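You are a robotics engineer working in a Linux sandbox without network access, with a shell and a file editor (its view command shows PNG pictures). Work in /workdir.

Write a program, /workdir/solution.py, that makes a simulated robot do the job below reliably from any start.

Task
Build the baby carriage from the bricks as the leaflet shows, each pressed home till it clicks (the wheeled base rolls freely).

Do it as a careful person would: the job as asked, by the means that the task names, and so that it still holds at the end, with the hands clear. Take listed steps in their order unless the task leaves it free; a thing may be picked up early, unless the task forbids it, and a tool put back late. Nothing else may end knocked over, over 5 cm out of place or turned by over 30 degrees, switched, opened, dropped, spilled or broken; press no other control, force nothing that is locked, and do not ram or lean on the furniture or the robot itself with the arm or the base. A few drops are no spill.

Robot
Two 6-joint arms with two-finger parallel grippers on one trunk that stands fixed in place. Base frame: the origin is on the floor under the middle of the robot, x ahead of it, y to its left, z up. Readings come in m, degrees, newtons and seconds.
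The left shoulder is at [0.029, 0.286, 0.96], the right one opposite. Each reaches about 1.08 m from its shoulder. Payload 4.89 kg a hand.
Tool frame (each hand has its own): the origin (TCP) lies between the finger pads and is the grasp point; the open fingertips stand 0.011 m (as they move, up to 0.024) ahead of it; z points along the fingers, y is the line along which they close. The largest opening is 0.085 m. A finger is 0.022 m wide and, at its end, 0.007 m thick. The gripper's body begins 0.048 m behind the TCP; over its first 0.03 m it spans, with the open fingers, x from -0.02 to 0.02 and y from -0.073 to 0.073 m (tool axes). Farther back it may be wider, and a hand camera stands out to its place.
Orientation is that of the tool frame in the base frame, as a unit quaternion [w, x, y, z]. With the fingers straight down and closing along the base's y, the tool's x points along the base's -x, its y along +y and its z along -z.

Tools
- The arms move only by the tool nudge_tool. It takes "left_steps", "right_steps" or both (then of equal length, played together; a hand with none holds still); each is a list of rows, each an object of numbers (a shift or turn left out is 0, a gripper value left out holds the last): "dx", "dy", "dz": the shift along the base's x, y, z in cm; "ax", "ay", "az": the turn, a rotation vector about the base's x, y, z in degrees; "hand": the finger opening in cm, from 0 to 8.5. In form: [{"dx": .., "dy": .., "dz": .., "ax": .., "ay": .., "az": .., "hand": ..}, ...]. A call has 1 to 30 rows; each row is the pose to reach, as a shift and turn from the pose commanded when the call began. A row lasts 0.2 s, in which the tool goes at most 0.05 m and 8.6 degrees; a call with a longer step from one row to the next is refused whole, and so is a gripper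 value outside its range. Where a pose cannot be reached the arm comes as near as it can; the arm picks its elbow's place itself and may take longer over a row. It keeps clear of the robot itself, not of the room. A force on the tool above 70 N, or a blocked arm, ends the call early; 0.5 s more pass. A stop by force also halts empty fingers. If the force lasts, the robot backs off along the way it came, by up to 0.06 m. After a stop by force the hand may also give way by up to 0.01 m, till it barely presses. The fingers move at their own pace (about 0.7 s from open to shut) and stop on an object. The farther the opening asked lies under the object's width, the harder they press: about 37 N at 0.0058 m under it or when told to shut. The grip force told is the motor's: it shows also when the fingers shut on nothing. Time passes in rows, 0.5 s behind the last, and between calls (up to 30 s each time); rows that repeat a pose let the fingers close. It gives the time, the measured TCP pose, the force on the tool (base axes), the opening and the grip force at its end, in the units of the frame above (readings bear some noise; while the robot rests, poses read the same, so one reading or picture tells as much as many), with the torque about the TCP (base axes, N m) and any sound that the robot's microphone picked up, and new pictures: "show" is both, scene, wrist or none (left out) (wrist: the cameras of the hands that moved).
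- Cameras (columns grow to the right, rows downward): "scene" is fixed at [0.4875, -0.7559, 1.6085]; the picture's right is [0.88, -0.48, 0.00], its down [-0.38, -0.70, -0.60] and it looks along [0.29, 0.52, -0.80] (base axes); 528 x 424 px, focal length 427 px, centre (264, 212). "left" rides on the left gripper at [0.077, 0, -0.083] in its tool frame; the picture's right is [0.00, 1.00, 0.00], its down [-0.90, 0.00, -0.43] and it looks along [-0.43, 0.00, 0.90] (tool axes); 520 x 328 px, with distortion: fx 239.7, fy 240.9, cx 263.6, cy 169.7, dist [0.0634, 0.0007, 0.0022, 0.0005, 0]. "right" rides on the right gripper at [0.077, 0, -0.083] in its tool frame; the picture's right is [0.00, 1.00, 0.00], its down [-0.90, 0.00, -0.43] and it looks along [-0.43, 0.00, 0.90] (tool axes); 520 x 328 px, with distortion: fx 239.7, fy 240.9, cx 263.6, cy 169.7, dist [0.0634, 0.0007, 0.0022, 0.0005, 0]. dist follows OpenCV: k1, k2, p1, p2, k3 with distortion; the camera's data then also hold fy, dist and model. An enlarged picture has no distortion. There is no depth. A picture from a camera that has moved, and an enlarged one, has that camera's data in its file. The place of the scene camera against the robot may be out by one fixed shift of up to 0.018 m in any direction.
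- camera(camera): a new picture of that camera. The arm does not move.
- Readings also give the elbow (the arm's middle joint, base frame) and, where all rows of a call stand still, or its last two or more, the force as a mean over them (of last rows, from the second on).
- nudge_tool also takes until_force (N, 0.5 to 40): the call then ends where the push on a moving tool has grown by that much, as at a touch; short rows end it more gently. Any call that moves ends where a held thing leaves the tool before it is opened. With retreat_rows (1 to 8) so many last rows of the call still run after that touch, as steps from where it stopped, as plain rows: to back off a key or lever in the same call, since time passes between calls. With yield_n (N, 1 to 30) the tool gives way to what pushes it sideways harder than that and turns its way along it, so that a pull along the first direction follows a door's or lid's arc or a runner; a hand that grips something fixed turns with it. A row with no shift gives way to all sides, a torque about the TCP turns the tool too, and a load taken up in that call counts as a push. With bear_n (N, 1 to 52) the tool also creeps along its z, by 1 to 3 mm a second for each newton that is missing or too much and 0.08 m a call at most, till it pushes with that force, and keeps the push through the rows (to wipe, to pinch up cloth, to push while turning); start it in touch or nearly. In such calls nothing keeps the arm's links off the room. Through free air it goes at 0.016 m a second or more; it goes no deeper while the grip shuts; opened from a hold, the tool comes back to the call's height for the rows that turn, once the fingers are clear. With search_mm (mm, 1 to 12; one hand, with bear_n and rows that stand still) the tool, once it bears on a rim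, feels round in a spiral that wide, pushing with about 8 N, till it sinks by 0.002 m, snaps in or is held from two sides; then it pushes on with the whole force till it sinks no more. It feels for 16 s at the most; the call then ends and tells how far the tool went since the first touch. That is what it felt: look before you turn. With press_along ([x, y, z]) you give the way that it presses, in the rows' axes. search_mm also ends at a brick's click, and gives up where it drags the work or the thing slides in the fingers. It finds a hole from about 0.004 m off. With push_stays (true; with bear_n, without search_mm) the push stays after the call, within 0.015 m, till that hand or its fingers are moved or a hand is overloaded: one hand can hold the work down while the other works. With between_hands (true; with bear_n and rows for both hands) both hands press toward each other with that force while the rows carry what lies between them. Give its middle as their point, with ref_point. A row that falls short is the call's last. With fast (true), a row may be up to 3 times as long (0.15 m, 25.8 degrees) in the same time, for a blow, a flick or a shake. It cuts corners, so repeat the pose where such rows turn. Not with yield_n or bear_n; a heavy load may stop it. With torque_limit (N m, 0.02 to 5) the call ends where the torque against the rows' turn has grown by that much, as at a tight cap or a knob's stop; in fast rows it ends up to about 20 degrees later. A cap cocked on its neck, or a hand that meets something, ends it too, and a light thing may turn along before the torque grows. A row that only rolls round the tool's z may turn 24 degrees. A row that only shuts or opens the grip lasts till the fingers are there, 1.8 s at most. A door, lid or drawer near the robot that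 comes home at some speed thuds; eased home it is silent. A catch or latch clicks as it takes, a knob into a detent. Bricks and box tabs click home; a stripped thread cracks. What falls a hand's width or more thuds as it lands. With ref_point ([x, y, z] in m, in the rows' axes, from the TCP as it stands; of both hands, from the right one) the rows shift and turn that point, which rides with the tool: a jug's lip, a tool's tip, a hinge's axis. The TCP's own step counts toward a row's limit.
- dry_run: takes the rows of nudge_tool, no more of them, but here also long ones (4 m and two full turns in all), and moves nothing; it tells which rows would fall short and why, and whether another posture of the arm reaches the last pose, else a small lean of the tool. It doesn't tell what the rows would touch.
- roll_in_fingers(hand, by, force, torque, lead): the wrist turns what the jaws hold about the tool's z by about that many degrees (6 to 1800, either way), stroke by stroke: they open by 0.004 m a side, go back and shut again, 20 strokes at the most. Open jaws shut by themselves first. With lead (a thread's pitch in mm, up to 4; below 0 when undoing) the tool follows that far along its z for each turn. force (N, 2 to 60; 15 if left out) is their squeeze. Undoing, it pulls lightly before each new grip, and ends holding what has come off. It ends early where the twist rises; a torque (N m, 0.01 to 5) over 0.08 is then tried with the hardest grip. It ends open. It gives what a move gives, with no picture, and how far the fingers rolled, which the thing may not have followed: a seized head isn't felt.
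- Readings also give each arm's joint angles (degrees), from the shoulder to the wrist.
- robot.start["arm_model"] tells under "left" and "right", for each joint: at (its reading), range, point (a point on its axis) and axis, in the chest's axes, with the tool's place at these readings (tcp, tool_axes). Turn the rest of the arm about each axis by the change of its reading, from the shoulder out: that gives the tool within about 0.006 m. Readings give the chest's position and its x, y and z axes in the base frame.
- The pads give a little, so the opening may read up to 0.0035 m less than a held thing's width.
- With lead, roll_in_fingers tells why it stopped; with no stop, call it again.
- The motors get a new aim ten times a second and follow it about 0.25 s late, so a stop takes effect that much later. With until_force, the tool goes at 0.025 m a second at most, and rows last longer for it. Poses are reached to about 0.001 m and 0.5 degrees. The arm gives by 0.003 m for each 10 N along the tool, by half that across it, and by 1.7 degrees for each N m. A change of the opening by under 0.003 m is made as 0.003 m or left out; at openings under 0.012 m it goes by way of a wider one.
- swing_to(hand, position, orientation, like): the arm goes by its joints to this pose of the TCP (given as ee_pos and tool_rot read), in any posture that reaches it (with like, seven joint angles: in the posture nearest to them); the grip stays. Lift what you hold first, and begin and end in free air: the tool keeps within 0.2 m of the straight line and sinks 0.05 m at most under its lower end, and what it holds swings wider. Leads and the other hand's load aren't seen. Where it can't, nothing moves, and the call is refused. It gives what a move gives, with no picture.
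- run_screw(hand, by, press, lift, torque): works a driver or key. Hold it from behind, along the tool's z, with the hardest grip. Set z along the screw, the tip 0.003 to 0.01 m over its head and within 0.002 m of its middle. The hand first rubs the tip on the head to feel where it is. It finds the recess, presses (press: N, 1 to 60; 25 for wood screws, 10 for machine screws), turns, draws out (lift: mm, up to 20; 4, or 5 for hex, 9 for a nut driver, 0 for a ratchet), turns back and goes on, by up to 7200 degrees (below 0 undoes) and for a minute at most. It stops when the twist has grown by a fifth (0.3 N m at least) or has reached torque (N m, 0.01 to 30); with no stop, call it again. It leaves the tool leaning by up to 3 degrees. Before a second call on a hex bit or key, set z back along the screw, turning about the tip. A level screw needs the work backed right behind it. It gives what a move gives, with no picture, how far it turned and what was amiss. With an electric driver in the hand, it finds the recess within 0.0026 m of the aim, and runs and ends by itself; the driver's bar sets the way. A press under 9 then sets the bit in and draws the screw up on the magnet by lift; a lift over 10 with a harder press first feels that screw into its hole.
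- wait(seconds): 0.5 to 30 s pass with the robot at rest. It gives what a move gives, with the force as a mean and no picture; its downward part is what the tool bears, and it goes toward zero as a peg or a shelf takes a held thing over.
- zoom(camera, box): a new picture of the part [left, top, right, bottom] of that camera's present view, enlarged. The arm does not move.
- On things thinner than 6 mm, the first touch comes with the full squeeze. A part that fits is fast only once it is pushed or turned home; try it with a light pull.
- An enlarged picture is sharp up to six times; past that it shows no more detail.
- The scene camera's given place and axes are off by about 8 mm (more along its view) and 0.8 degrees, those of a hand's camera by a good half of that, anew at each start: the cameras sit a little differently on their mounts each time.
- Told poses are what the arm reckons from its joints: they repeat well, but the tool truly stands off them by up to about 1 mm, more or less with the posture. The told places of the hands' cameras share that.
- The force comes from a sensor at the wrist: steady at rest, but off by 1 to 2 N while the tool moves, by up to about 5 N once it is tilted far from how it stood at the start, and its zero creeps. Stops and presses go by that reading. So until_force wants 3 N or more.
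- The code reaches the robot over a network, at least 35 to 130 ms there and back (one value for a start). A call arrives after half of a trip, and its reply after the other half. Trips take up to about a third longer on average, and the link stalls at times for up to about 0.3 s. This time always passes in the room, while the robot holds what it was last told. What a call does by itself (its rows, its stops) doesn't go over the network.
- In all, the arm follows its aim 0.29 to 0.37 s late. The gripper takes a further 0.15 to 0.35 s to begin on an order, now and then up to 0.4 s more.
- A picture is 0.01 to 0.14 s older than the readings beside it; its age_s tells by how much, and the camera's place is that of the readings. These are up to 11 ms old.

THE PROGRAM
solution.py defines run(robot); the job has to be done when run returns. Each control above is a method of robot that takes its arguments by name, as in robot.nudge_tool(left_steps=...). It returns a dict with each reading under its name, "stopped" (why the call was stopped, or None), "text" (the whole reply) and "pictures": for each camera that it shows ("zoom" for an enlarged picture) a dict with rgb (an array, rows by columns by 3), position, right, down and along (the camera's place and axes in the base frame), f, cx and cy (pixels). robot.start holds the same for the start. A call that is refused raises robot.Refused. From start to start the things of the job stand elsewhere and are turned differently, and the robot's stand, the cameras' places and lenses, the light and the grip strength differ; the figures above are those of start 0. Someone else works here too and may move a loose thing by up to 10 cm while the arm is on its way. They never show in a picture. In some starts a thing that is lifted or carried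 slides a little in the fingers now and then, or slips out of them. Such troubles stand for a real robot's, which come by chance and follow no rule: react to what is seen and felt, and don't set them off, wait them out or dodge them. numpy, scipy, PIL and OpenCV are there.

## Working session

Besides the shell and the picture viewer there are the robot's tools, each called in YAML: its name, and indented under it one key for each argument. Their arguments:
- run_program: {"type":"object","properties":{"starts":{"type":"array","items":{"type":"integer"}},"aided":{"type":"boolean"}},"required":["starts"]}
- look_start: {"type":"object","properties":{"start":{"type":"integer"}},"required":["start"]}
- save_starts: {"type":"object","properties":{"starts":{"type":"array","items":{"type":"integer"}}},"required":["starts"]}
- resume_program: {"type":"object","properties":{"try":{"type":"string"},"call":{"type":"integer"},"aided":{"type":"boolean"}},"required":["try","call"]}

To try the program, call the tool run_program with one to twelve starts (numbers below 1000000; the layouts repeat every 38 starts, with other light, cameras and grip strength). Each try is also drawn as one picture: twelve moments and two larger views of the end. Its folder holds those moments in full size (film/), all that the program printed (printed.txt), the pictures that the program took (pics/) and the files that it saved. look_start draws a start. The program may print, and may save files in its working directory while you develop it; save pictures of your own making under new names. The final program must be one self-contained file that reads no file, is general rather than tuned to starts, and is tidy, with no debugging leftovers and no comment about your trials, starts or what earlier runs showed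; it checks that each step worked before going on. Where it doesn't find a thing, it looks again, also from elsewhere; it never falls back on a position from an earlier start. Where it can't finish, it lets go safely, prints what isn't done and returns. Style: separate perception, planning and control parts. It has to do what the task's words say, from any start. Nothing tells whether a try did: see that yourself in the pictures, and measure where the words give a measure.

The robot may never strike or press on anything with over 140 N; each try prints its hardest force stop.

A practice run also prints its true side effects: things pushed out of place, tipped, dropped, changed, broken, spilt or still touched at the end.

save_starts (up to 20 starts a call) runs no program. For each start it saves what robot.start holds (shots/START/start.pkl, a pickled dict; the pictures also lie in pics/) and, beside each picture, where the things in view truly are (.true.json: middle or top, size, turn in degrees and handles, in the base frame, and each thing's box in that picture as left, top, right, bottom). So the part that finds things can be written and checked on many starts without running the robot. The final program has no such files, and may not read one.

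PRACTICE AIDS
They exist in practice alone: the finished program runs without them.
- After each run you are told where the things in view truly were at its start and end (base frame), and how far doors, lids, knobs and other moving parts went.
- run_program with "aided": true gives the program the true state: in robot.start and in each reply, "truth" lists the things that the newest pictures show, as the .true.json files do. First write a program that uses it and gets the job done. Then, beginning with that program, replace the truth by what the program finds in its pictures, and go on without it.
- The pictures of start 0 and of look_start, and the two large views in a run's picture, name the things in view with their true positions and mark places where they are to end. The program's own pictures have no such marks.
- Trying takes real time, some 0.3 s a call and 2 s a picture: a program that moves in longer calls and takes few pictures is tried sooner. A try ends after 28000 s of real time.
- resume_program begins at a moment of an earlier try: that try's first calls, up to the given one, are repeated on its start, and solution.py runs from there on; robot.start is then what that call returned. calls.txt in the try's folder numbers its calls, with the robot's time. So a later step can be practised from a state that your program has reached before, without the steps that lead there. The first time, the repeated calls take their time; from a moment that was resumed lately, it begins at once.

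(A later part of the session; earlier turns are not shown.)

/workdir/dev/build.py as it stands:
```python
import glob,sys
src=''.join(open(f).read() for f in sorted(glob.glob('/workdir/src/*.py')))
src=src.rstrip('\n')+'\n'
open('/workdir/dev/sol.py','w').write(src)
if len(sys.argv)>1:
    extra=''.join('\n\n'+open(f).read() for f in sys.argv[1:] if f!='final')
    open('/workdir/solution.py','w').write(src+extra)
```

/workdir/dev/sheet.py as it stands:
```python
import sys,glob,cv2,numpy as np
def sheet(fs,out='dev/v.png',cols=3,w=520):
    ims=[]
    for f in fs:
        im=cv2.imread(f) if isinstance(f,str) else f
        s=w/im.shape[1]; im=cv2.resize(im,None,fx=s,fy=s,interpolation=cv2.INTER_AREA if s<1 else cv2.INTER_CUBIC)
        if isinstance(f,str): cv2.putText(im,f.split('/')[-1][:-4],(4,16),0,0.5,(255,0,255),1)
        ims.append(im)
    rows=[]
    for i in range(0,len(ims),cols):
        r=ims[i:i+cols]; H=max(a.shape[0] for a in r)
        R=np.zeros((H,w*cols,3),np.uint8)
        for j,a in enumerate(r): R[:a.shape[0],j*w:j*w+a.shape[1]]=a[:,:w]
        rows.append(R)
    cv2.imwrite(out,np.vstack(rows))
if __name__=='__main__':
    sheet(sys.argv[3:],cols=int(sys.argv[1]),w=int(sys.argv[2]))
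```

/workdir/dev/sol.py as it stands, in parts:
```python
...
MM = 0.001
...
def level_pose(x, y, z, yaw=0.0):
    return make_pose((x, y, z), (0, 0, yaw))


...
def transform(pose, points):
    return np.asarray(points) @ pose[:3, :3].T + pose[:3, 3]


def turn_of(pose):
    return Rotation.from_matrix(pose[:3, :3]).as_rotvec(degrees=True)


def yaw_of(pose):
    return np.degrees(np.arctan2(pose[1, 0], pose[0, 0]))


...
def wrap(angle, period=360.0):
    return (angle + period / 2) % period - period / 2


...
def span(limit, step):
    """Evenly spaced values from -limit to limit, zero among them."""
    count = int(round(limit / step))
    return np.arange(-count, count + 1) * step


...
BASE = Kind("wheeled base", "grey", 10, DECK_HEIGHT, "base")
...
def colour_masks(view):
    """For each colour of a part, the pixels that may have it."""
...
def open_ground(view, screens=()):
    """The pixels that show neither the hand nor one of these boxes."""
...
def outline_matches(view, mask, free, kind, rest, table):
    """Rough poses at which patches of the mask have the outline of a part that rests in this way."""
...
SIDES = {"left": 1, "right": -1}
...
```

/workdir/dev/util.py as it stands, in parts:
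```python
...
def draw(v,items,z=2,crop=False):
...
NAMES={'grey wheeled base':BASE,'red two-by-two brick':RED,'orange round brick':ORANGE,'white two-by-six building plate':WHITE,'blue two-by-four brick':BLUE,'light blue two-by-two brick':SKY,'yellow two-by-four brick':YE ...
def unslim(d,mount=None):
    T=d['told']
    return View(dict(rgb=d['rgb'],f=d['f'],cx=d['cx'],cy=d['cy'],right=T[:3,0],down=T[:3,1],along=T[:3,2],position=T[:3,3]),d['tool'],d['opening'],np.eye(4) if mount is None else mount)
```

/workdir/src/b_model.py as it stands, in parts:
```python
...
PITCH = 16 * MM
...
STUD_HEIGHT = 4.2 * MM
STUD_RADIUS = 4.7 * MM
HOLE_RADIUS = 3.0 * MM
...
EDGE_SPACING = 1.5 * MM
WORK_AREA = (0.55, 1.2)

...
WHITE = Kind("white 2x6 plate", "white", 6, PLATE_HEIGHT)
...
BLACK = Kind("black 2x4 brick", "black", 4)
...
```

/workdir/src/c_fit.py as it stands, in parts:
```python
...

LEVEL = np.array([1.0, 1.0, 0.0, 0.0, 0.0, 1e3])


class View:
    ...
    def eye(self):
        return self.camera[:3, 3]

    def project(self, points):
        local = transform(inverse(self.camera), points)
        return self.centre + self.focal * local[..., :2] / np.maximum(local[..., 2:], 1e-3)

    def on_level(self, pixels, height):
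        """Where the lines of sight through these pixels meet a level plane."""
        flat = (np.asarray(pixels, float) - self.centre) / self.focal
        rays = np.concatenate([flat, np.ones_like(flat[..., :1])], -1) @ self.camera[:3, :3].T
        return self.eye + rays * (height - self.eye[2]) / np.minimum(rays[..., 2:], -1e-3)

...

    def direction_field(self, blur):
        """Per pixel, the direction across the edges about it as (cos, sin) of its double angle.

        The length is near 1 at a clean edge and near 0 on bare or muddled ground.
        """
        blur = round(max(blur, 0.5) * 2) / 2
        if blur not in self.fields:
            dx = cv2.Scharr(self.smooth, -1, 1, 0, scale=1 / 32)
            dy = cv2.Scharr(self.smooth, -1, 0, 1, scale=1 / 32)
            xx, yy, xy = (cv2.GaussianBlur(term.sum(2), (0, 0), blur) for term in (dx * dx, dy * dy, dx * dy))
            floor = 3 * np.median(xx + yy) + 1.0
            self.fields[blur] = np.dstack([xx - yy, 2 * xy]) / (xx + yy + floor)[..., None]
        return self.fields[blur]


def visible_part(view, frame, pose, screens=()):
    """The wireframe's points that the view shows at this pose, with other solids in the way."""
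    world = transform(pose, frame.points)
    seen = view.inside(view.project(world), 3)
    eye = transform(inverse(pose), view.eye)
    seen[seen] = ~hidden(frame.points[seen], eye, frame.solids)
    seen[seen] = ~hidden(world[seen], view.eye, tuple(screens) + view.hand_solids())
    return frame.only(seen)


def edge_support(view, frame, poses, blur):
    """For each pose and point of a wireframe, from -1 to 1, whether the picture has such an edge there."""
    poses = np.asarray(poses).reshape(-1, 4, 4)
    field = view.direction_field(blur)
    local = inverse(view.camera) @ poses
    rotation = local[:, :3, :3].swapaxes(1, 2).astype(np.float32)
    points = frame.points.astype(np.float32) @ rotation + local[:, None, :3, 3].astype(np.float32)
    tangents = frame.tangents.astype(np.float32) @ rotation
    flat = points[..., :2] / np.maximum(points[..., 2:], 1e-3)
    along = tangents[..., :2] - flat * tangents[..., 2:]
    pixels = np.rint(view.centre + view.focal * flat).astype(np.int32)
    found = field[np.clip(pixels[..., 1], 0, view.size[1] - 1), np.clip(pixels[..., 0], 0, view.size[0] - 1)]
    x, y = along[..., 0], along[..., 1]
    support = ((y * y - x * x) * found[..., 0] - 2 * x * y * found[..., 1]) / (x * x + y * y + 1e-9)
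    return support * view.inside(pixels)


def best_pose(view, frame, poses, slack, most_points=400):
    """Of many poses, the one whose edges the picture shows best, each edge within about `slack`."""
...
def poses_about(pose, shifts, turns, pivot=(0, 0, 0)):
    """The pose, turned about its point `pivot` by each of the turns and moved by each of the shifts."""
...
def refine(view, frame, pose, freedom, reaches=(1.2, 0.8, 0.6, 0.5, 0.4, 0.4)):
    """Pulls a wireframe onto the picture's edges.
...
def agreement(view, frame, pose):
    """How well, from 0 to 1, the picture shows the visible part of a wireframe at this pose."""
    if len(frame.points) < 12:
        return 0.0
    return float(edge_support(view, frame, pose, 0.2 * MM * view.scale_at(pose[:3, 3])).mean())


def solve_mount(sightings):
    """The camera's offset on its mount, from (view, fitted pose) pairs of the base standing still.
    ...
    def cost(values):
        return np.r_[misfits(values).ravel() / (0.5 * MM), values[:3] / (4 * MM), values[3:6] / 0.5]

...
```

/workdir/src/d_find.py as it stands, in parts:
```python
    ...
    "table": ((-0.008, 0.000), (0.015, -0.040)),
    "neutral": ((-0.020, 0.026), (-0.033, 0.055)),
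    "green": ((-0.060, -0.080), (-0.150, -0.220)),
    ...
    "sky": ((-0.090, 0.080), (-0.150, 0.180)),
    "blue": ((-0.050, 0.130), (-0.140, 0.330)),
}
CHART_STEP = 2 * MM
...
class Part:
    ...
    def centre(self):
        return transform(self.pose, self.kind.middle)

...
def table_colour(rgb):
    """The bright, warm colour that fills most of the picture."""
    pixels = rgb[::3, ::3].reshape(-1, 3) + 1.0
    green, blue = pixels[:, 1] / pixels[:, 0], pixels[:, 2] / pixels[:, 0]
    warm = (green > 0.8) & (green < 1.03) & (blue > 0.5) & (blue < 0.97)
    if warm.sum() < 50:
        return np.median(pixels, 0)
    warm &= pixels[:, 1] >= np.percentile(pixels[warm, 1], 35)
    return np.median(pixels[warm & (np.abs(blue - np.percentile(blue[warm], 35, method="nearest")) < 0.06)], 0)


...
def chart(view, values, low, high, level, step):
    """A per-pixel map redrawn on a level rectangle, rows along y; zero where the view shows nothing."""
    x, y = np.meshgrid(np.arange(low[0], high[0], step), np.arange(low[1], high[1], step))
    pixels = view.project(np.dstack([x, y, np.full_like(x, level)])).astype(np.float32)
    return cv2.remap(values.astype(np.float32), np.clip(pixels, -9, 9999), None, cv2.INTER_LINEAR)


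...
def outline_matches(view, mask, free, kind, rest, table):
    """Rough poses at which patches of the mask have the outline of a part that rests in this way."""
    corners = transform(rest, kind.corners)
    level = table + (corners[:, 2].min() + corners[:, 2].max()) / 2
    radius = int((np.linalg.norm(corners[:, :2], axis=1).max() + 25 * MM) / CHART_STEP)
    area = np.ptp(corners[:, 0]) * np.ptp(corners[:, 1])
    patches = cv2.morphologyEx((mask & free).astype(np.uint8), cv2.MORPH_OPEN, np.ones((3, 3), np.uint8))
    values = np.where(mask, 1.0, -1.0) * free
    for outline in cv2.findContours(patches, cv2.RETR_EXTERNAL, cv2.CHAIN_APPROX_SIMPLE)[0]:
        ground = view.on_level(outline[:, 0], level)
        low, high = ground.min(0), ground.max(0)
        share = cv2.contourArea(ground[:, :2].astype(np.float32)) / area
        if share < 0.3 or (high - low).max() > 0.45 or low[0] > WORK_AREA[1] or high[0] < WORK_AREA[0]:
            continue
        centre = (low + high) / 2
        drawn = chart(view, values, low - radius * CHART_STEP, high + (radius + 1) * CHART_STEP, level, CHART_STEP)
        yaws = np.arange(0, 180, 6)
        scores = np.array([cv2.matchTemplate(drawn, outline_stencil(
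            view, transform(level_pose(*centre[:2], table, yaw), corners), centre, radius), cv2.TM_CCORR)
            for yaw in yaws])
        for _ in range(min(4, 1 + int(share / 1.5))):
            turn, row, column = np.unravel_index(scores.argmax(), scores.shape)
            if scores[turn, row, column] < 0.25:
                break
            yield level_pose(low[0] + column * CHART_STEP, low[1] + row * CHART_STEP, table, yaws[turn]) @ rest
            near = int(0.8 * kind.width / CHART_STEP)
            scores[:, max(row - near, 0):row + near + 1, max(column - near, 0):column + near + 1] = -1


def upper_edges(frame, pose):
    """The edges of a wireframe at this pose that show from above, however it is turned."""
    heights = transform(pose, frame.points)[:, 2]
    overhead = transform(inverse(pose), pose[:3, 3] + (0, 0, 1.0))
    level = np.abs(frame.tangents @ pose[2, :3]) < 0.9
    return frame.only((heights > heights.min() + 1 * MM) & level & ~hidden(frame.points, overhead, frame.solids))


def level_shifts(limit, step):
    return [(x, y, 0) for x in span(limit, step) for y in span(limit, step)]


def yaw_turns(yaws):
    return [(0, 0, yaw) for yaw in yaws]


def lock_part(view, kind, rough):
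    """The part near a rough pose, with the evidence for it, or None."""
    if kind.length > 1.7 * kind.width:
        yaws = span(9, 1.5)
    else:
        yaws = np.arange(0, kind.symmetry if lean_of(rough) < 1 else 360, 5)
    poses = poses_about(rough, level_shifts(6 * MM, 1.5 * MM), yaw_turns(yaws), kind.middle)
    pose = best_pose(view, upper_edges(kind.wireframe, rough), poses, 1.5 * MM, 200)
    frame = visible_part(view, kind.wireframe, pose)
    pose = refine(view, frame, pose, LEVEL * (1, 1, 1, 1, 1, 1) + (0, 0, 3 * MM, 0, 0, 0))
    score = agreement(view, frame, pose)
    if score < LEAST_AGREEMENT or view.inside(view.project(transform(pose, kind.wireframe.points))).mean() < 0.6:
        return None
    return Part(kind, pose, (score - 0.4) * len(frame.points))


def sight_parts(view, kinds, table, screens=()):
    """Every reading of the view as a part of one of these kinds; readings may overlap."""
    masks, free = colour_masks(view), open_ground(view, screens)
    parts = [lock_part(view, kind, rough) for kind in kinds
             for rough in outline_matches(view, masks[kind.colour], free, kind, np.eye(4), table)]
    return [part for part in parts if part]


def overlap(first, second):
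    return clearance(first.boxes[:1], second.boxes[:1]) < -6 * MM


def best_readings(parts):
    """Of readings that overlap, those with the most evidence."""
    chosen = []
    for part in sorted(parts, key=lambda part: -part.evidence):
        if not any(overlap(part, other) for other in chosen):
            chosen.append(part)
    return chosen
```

View /workdir/dev/v.png

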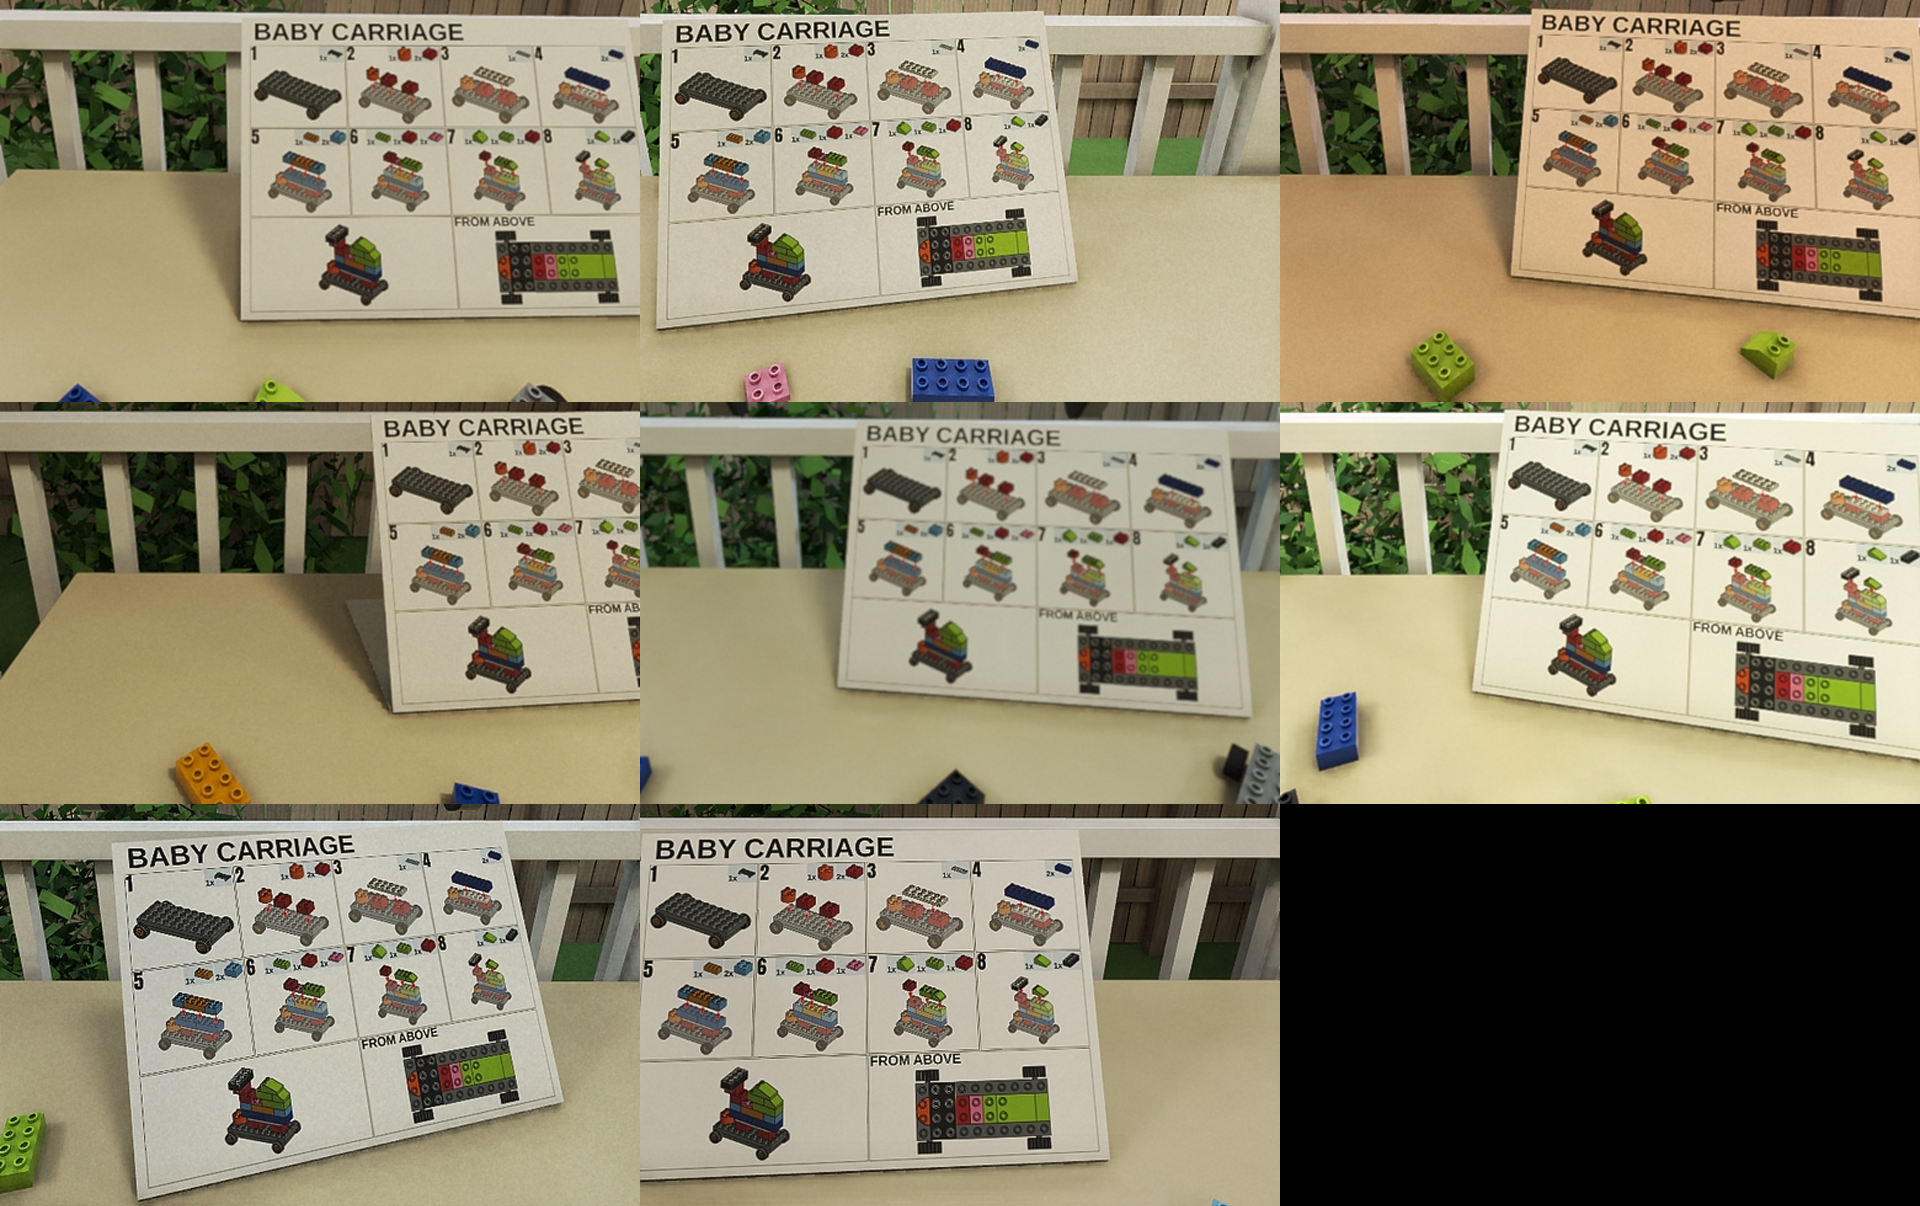

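```bash
cd /workdir && python3 - <<'E'
s=open('/workdir/src/d_find.py').read()
s=s.replace("warm = (green > 0.8) & (green < 1.03) & (blue > 0.5) & (blue < 0.97)","warm = (green > 0.62) & (green < 1.1) & (blue > 0.58 * green) & (blue < 0.97 * green)")
s=s.replace("""    return np.median(pixels[warm & (np.abs(blue - np.percentile(blue[warm], 35, method="nearest")) < 0.06)], 0)""","""    return np.median(pixels[warm & (np.abs(blue - np.percentile(blue[warm], 35, method="nearest")) < 0.06)], 0)""")
old=s[s.index("    frame = visible_part(view, kind.wireframe, pose)\n"):s.index("    score = agreement(view, frame, pose)")]
new='''    frame = visible_part(view, kind.wireframe, pose)
    if len(frame.points) < 30:
        return None
    sight = (pose[:3, 3] - view.eye) / (pose[2, 3] - view.eye[2])
    shifts = [depth * sight + shift for depth in span(12 * MM, 3 * MM) for shift in level_shifts(1.5 * MM, 0.75 * MM)]
    pose = best_pose(view, frame, poses_about(pose, shifts, yaw_turns((-1, 0, 1)), kind.middle), 1 * MM, 300)
    pose = refine(view, frame, pose, UPRIGHT)
'''
s=s.replace(old,new)
open('/workdir/src/d_find.py','w').write(s)
s=open('/workdir/src/c_fit.py').read()
s=s.replace("LEVEL = np.array([1.0, 1.0, 0.0, 0.0, 0.0, 1e3])","LEVEL = np.array([1.0, 1.0, 0.0, 0.0, 0.0, 1e3])\nUPRIGHT = np.array([1.0, 1.0, 1.0, 0.0, 0.0, 1e3])\nFREE = np.array([1.0, 1.0, 1.0, 2.0, 2.0, 1e3])")
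s=s.replace("values[:3] / (4 * MM)","values[:3] / (5 * MM)")
open('/workdir/src/c_fit.py','w').write(s)
E
python3 dev/build.py; cat > dev/t7.py <<'E'
from util import *
out={}
for s in (0,3,4,5,6,7,9,11):
    D=pickle.load(open(f'runs/013_start{s}/data.pkl','rb'))
    b=[t for t in D['truth'] if 'base' in t['name']][0]
    M={}
    for h in SIDES:
        S=[]; ag=[]
        for hh,tag,d in D['data']:
            if hh==h and tag=='calib':
                v=unslim(d); P=best_readings(sight_parts(v,[BASE],0.74))
                if not P: continue
                p=P[0].pose
                if abs(wrap(yaw_of(p)-b['yaw']))>90: p=p@level_pose(0,0,0,180)
                fr=visible_part(v,BASE.wireframe,p); p=refine(v,fr,p,FREE); S.append((v,p)); ag.append(agreement(v,fr,p))
        M[h],B,mis=solve_mount(S)
        print(s,h,np.round(ag,2),'M',M[h][:3,3]*1000,turn_of(M[h]),'B',(B[:3,3]-[*b['centre'][:2],0.74])*1000,'mis %.2f'%(mis*1000))
    out[s]=M
    t0=time.time()
    P=[p for h,tag,d in D['data'] if tag=='survey' for p in sight_parts(unslim(d,M[h]),NAMES.values(),0.74)]
    B=best_readings(P)
    print(s,len(P),len(B),'%.1fs'%(time.time()-t0),'z',np.median([p.pose[2,3] for p in B]).round(4),np.std([p.pose[2,3] for p in B]).round(4))
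    used=set()
    for p in B:
        T=[t for t in D['truth'] if np.linalg.norm(np.array(t['centre'][:2])-p.centre[:2])<0.025]
        ok=T and NAMES[T[0]['name']] is p.kind
        if T: used.add(id(T[0]))
        if not ok or abs(wrap(yaw_of(p.pose)-T[0]['yaw'],p.kind.symmetry))>3: print('  ',p.kind.name,p.pose[:3,3],'%.0f'%yaw_of(p.pose),'ev %.0f'%p.evidence,T and (T[0]['name'],T[0]['yaw']))
    print('   missed',[(t['name'],t['centre']) for t in D['truth'] if id(t) not in used])
pickle.dump(out,open('dev/mounts.pkl','wb'))
E
time python3 dev/t7.py
```

```text
0 left [0.78 0.9  0.83 0.82 0.8 ] M [ 3.104 -3.828 -7.244] [-0.209  0.039 -0.317] B [-0.75  -0.211 -0.968] mis 0.79
0 right [0.84 0.89 0.86 0.9  0.81] M [ 0.731 -0.993  5.893] [-0.251  0.243 -0.008] B [-0.434  0.069 -2.959] mis 0.70
0 75 19 13.0s z 0.7335 0.0021
   black 2x4 brick [0.72  0.333 0.735] 39 ev 150 []
   green 2x3 slope [0.925 0.067 0.733] -114 ev 102 []
   missed []
3 left [0.81 0.86 0.83 0.86 0.86] M [ 3.675  0.125 -3.777] [-0.024 -0.289 -0.268] B [ 0.428  0.716 -0.107] mis 0.39
3 right [0.83 0.89 0.87 0.89 0.79] M [0.499 0.217 5.517] [-0.241 -0.04   0.006] B [-0.173 -0.05  -0.818] mis 0.31
3 78 18 15.8s z 0.7365 0.0016
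   black 2x4 brick [0.72  0.128 0.739] 90 ev 189 []
   green 2x3 slope [0.631 0.476 0.739] -7 ev 113 []
   missed []
4 left [0.82 0.86 0.82 0.79] M [ 0.686 -1.097 -2.059] [-0.049 -0.16  -0.295] B [ 2.133  0.682 -1.859] mis 0.62
4 right [0.75 0.85 0.74] M [4.042 1.404 0.016] [-0.078 -0.035 -0.158] B [ 0.904 -0.368 -2.238] mis 0.33
4 58 18 15.7s z 0.7346 0.004
   black 2x4 brick [0.93  0.329 0.735] 2 ev 126 []
   green 2x3 slope [ 0.638 -0.189  0.738] 96 ev 97 []
   green 2x3 slope [ 1.089 -0.228  0.735] -82 ev 26 []
   missed [('light blue two-by-two brick', [0.908, -0.291, 0.752])]
5 left [0.77 0.77 0.77 0.81 0.83] M [-0.246 -0.76  -1.632] [ 0.443 -0.016 -0.013] B [ 1.186 -0.919 -0.874] mis 0.30
5 right [0.85 0.89 0.82 0.71] M [-4.018 -0.325 -0.683] [-0.323 -0.019  0.057] B [ 0.534 -0.661  0.058] mis 0.28
5 77 19 19.5s z 0.7348 0.003
   black 2x4 brick [0.83  0.217 0.734] 47 ev 111 []
   green 2x3 slope [ 0.635 -0.159  0.736] -49 ev 101 []
   missed []
6 left [0.68 0.79] M [15.591 -1.366 -2.055] [-0.859  0.252 -0.539] B [ 3.065 16.153 -7.141] mis 0.44
6 right [0.85 0.82 0.84 0.87 0.76] M [ 0.538 -1.613  5.747] [-0.523  0.013 -0.007] B [-0.236  0.521 -0.163] mis 0.38
6 83 21 14.7s z 0.7314 0.0088
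   black 2x4 brick [0.948 0.055 0.723] 132 ev 138 []
   green 2x3 slope [0.89  0.144 0.73 ] 37 ev 108 []
   green 2x2 slope [0.812 0.35  0.75 ] 68 ev 41 ('light green two-by-four brick', -25.0)
   green 2x2 slope [0.776 0.361 0.755] -27 ev 36 []
   missed []
7 left [0.77 0.82 0.88 0.89 0.82] M [-1.508 -5.784 -0.084] [-0.174 -0.145  0.041] B [-0.242 -0.493 -0.027] mis 0.55
7 right [0.88 0.85 0.86 0.87 0.81] M [2.228 1.975 9.635] [-0.332 -0.022 -0.072] B [-0.231 -0.533 -0.033] mis 0.57
7 90 19 16.6s z 0.7364 0.0027
   black 2x4 brick [0.911 0.26  0.737] 36 ev 187 []
   green 2x3 slope [0.754 0.228 0.734] 81 ev 119 []
   green 2x2 slope [ 0.928 -0.017  0.731] -77 ev 35 []
   missed []
9 left [0.8  0.82 0.82 0.88 0.83] M [ 4.534  0.324 -5.519] [-0.168  0.256 -0.151] B [-0.404 -0.339 -1.009] mis 0.60
9 right [0.83 0.86 0.84 0.86 0.77] M [-2.477 -5.287 -7.075] [-0.005 -0.148  0.062] B [-0.493  0.192 -0.843] mis 0.70
9 69 18 17.7s z 0.7359 0.0017
   black 2x4 brick [0.756 0.455 0.737] 161 ev 161 []
   green 2x3 slope [0.654 0.186 0.736] -151 ev 85 []
   missed []
11 left [0.82 0.85 0.87 0.91 0.81] M [ 0.721 -0.624 -0.488] [ 0.181 -0.088 -0.045] B [ 1.33  -0.091 -0.888] mis 0.43
11 right [0.85 0.81 0.84 0.87 0.79] M [-0.167  0.484 -1.911] [ 0.233 -0.34   0.237] B [ 0.976  0.205 -1.281] mis 0.56
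11 72 19 20.7s z 0.7361 0.0017
   black 2x4 brick [0.665 0.467 0.736] 13 ev 168 []
   green 2x3 slope [0.648 0.101 0.736] 53 ev 112 []
   green 2x2 slope [1.185 0.67  0.737] 42 ev 18 []
   missed []
real	2m36.684s
user	2m31.563s
sys	0m2.879s
```

```bash
cd /workdir && cat > dev/t8.py <<'E'
from util import *
ims=[]
for s,h in ((6,'left'),(4,'right')):
    D=pickle.load(open(f'runs/013_start{s}/data.pkl','rb'))
    for hh,tag,d in D['data']:
        if hh==h and tag=='calib':
            v=unslim(d); m=colour_masks(v); free=open_ground(v)
            R=list(outline_matches(v,m['grey'],free,BASE,np.eye(4),0.74))
            ims.append(draw(v,[(BASE.body,r) for r in R],1))
            vis=v.rgb[...,::-1].copy()//2; vis[m['grey']]=(255,255,255); vis[~free]=(0,0,128); ims.append(vis)
sheet(ims,cols=4,w=440)
E
python3 dev/t8.py
```

```text
(no output)
```

View /workdir/dev/v.png

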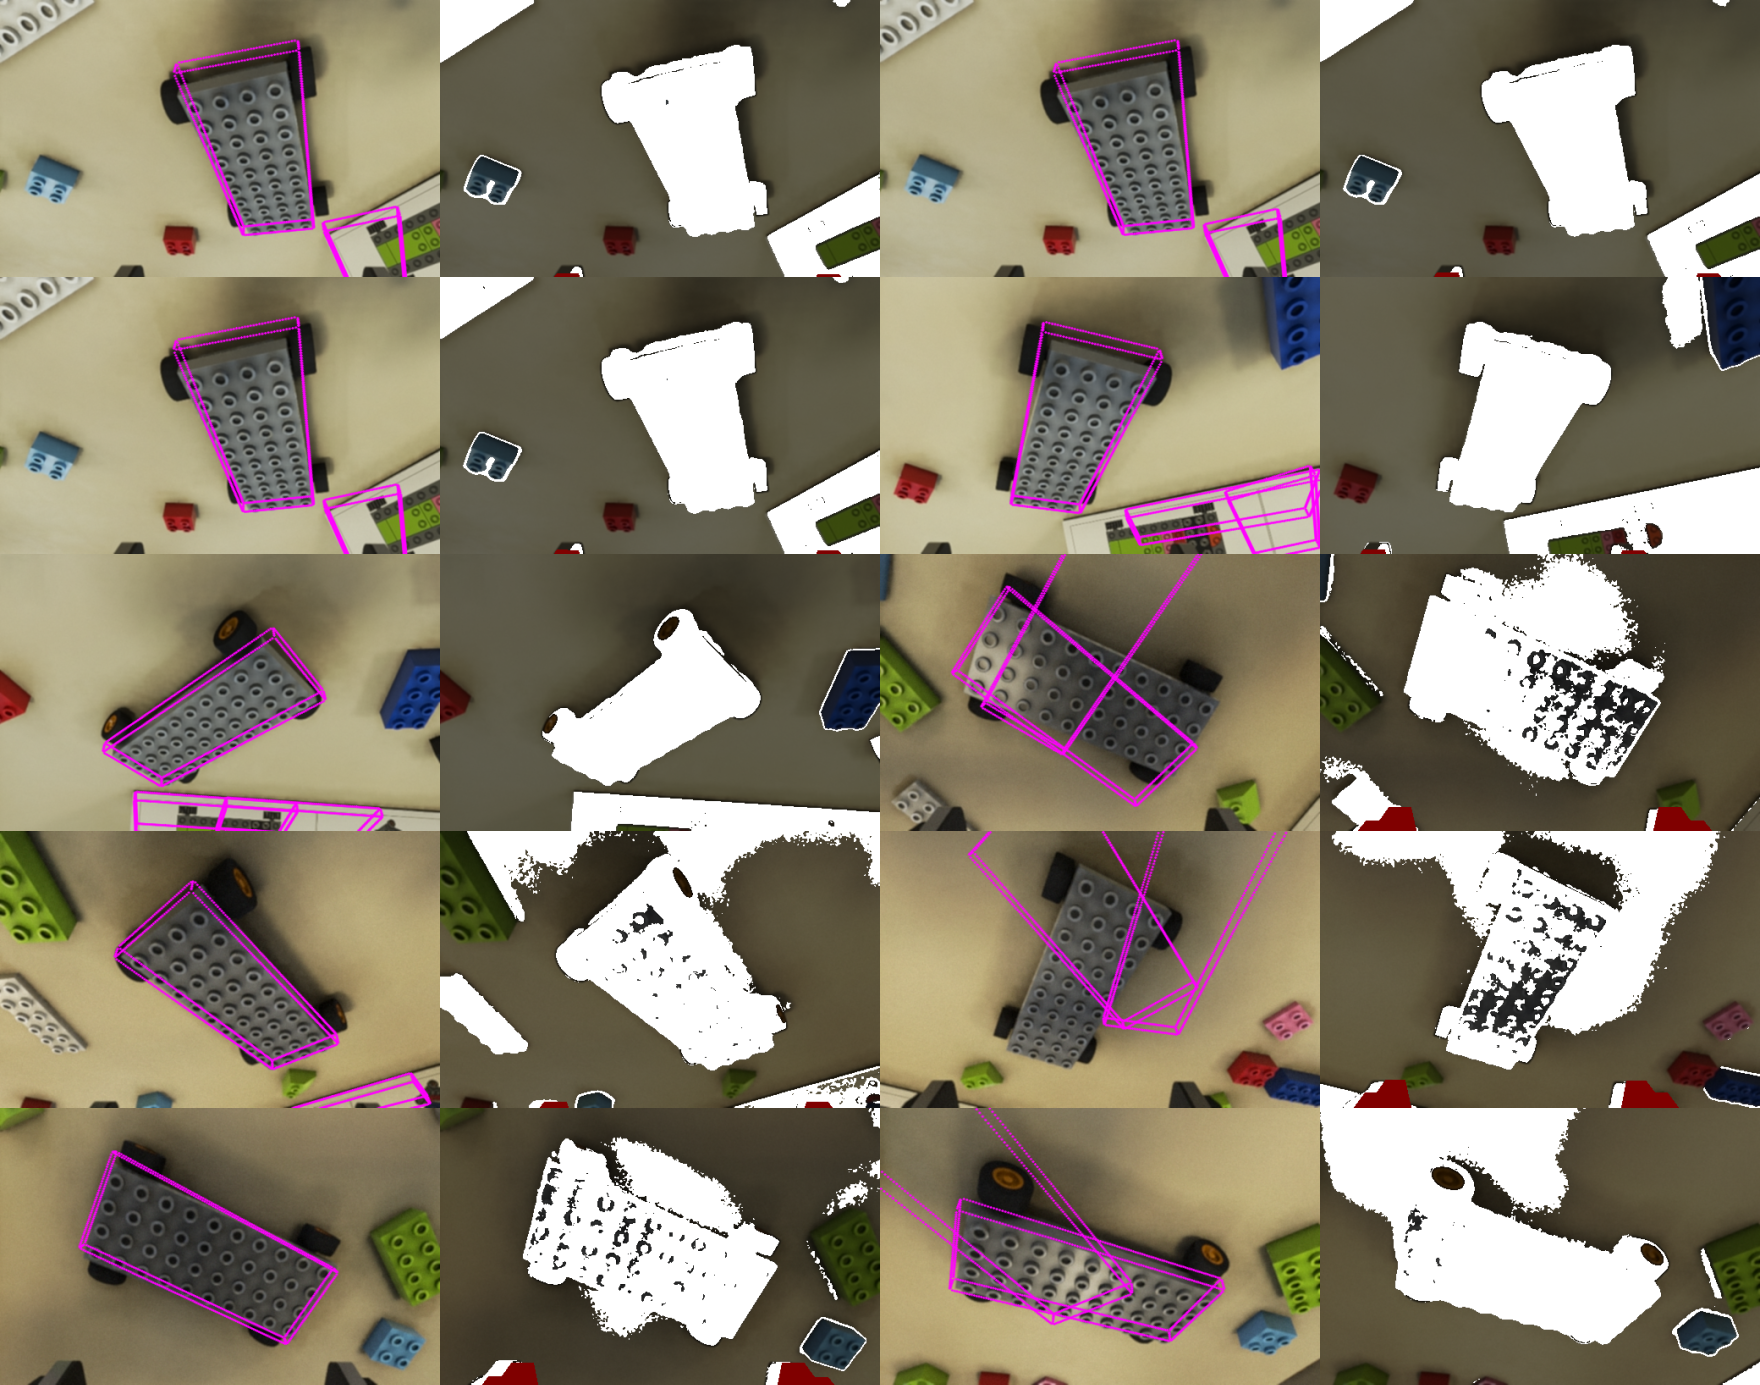

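```bash
cd /workdir && python3 - <<'E'
s=open('/workdir/src/d_find.py').read()
old=s[s.index("        for _ in range(min(4, 1 + int(share / 1.5))):"):s.index("def upper_edges")]
new='''        for pose in peak_poses(scores, yaws, low, table, kind, min(4, 1 + int(share / 1.5)), 0.25):
            yield pose @ rest


def peak_poses(scores, yaws, low, table, kind, most, least_score):
    """The level poses at the highest peaks of a stack of charts, one chart for each yaw."""
    near = int(0.8 * kind.width / CHART_STEP)
    for _ in range(most):
        turn, row, column = np.unravel_index(scores.argmax(), scores.shape)
        if scores[turn, row, column] < least_score:
            return
        yield level_pose(low[0] + column * CHART_STEP, low[1] + row * CHART_STEP, table, yaws[turn])
        scores[:, max(row - near, 0):row + near + 1, max(column - near, 0):column + near + 1] = -1


def stud_chart(view, free, low, high, level):
    """A level chart that is near 1 where the top of a stud shows, below 0 on other ground and 0 out of sight."""
    step = CHART_STEP / 2
    field = direction_field(chart(view, view.smooth, low, high, level, step), 0.5)
    x, y = np.meshgrid(span(6 * MM, step), span(6 * MM, step))
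    ring = np.abs(np.hypot(x, y) - (STUD_RADIUS + HOLE_RADIUS) / 2) < 1.5 * MM
    angle = 2 * np.arctan2(y, x)
    rounds = sum(cv2.filter2D(field[..., axis], -1, wave(angle) * ring / ring.sum())
                 for axis, wave in enumerate((np.cos, np.sin)))
    spread = cv2.dilate(rounds, np.ones((5, 5), np.uint8))
    return (np.clip((spread - 0.25) / 0.3, -0.5, 1) * chart(view, free, low, high, level, step))[::2, ::2]


def stud_matches(view, free, kind, table):
    """Rough poses at which the view shows the studs of an upright part, whatever its colour."""
    level = table + kind.height + STUD_HEIGHT
    ground = view.on_level(np.array(list(itertools.product((0, 1), repeat=2))) * view.size, level)
    low = np.maximum(ground.min(0)[:2], (WORK_AREA[0], -WORK_AREA[2]))
    high = np.minimum(ground.max(0)[:2], WORK_AREA[1:])
    if (high - low).min() < kind.width:
        return
    drawn = stud_chart(view, free, low, high, level).astype(np.float32)
    own = {tuple(stud) for stud in np.rint(kind.studs[:, :2] / MM)}
    round_about = {(x + dx * PITCH / MM, y + dy * PITCH / MM) for x, y in own
                   for dx, dy in ((1, 0), (-1, 0), (0, 1), (0, -1))} - own
    places = np.array([(x, y, 0) for x, y in [*own, *round_about]]) * MM
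    weights = np.r_[np.ones(len(own)), np.full(len(round_about), -0.3)] / len(own)
    radius = int(np.linalg.norm(places, axis=1).max() / CHART_STEP) + 1
    yaws, scores = np.arange(0, 180, 3), []
    for yaw in yaws:
        cells = np.rint(transform(level_pose(0, 0, 0, yaw), places) / CHART_STEP).astype(int) + radius
        stencil = np.zeros((2 * radius + 1,) * 2, np.float32)
        stencil[cells[:, 1], cells[:, 0]] = weights
        scores.append(cv2.filter2D(drawn, -1, stencil, borderType=cv2.BORDER_CONSTANT))
    yield from peak_poses(np.array(scores), yaws, low, table, kind, 1 if kind is BASE else 5, 0.4)


'''
s=s.replace(old,new)
old=s[s.index("def sight_parts"):s.index("def overlap")]
new='''def colour_share(view, mask, part):
    """The share of the part's outline that the mask fills."""
    inside = np.zeros(mask.shape, np.uint8)
    pixels = view.project(transform(part.pose, part.kind.corners))
    cv2.fillConvexPoly(inside, cv2.convexHull(pixels.astype(np.int32)), 1)
    return float(mask[inside > 0].mean())


def sight_parts(view, kinds, table, screens=()):
    """Every reading of the view as a part of one of these kinds; readings may overlap."""
    masks, free = colour_masks(view), open_ground(view, screens)
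    parts = []
    for kind in kinds:
        mask, roughs = masks[kind.colour], []
        if kind.colour in ("grey", "white", "black"):
            roughs += stud_matches(view, free, kind, table)
        if kind is not BASE:
            roughs += outline_matches(view, mask, free, kind, np.eye(4), table)
        for rough in roughs:
            part = colour_share(view, mask, Part(kind, rough)) > 0.3 and lock_part(view, kind, rough)
            if part:
                part.evidence *= 0.5 + colour_share(view, mask, part) / 2
                parts.append(part)
    return parts


'''
s=s.replace(old,new)
s=s.replace('"neutral": ((-0.020, 0.026), (-0.033, 0.055))','"neutral": ((-0.020, 0.026), (-0.040, 0.070))')
s=s.replace('"blue": ((-0.050, 0.130), (-0.140, 0.330))','"blue": ((-0.070, 0.170), (-0.140, 0.330))')
s=s.replace('''    return cv2.remap(values.astype(np.float32), np.clip(pixels, -9, 9999), None, cv2.INTER_LINEAR)''','''    return cv2.remap(values.astype(np.float32), np.clip(pixels, -9, 9999), None, cv2.INTER_LINEAR)''')
open('/workdir/src/d_find.py','w').write(s)
s=open('/workdir/src/c_fit.py').read()
old=s[s.index("    def direction_field(self, blur):"):s.index("def visible_part")]
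new='''    def directions(self, blur):
        blur = round(max(blur, 0.5) * 2) / 2
        if blur not in self.fields:
            self.fields[blur] = direction_field(self.smooth, blur)
        return self.fields[blur]


def direction_field(rgb, blur):
    """Per pixel, the direction across the edges about it as (cos, sin) of its double angle.

    The length is near 1 at a clean edge and near 0 on bare or muddled ground.
    """
    dx, dy = cv2.Scharr(rgb, -1, 1, 0, scale=1 / 32), cv2.Scharr(rgb, -1, 0, 1, scale=1 / 32)
    xx, yy, xy = (cv2.GaussianBlur(term.sum(2), (0, 0), blur) for term in (dx * dx, dy * dy, dx * dy))
    energy = xx + yy
    floor = 3 * np.median(np.r_[energy[energy > 0], 0]) + 1.0
    return np.dstack([xx - yy, 2 * xy]) / (energy + floor)[..., None]


'''
s=s.replace(old,new).replace("view.direction_field(blur)","view.directions(blur)")
open('/workdir/src/c_fit.py','w').write(s)
s=open('/workdir/src/b_model.py').read()
s=s.replace("WORK_AREA = (0.55, 1.2)","WORK_AREA = (0.5, 1.15, 0.85)")
open('/workdir/src/b_model.py','w').write(s)
E
python3 dev/build.py; cat > dev/t8.py <<'E'
from util import *
ims=[]
for s,h,tag0 in ((6,'left','calib'),(4,'right','calib'),(4,'right','survey'),(6,'left','survey')):
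    D=pickle.load(open(f'runs/013_start{s}/data.pkl','rb'))
    for hh,tag,d in [e for e in D['data'] if e[0]==h and e[1]==tag0][2:4 if tag0=='calib' else 5]:
            v=unslim(d); free=open_ground(v)
            R=[(k.body,r) for k in (BASE,WHITE,BLACK) for r in stud_matches(v,free,k,0.74)]
            ims.append(draw(v,R,1))
            g=v.on_level(np.array([[0,0],[0,1],[1,0],[1,1]])*v.size,0.76)
            c=stud_chart(v,free,g.min(0)[:2],g.max(0)[:2],0.776 if tag=='calib' else 0.763)
            c=cv2.cvtColor(np.clip(c*170+85,0,255).astype(np.uint8).T,cv2.COLOR_GRAY2BGR); f=min(520/c.shape[1],327/c.shape[0]); c=cv2.resize(c,None,fx=f,fy=f)
            z=np.zeros((327,520,3),np.uint8); z[:c.shape[0],:c.shape[1]]=c[:327,:520]; ims.append(z)
sheet(ims,cols=4,w=440)
E
python3 dev/t8.py
```

```text
(no output)
```

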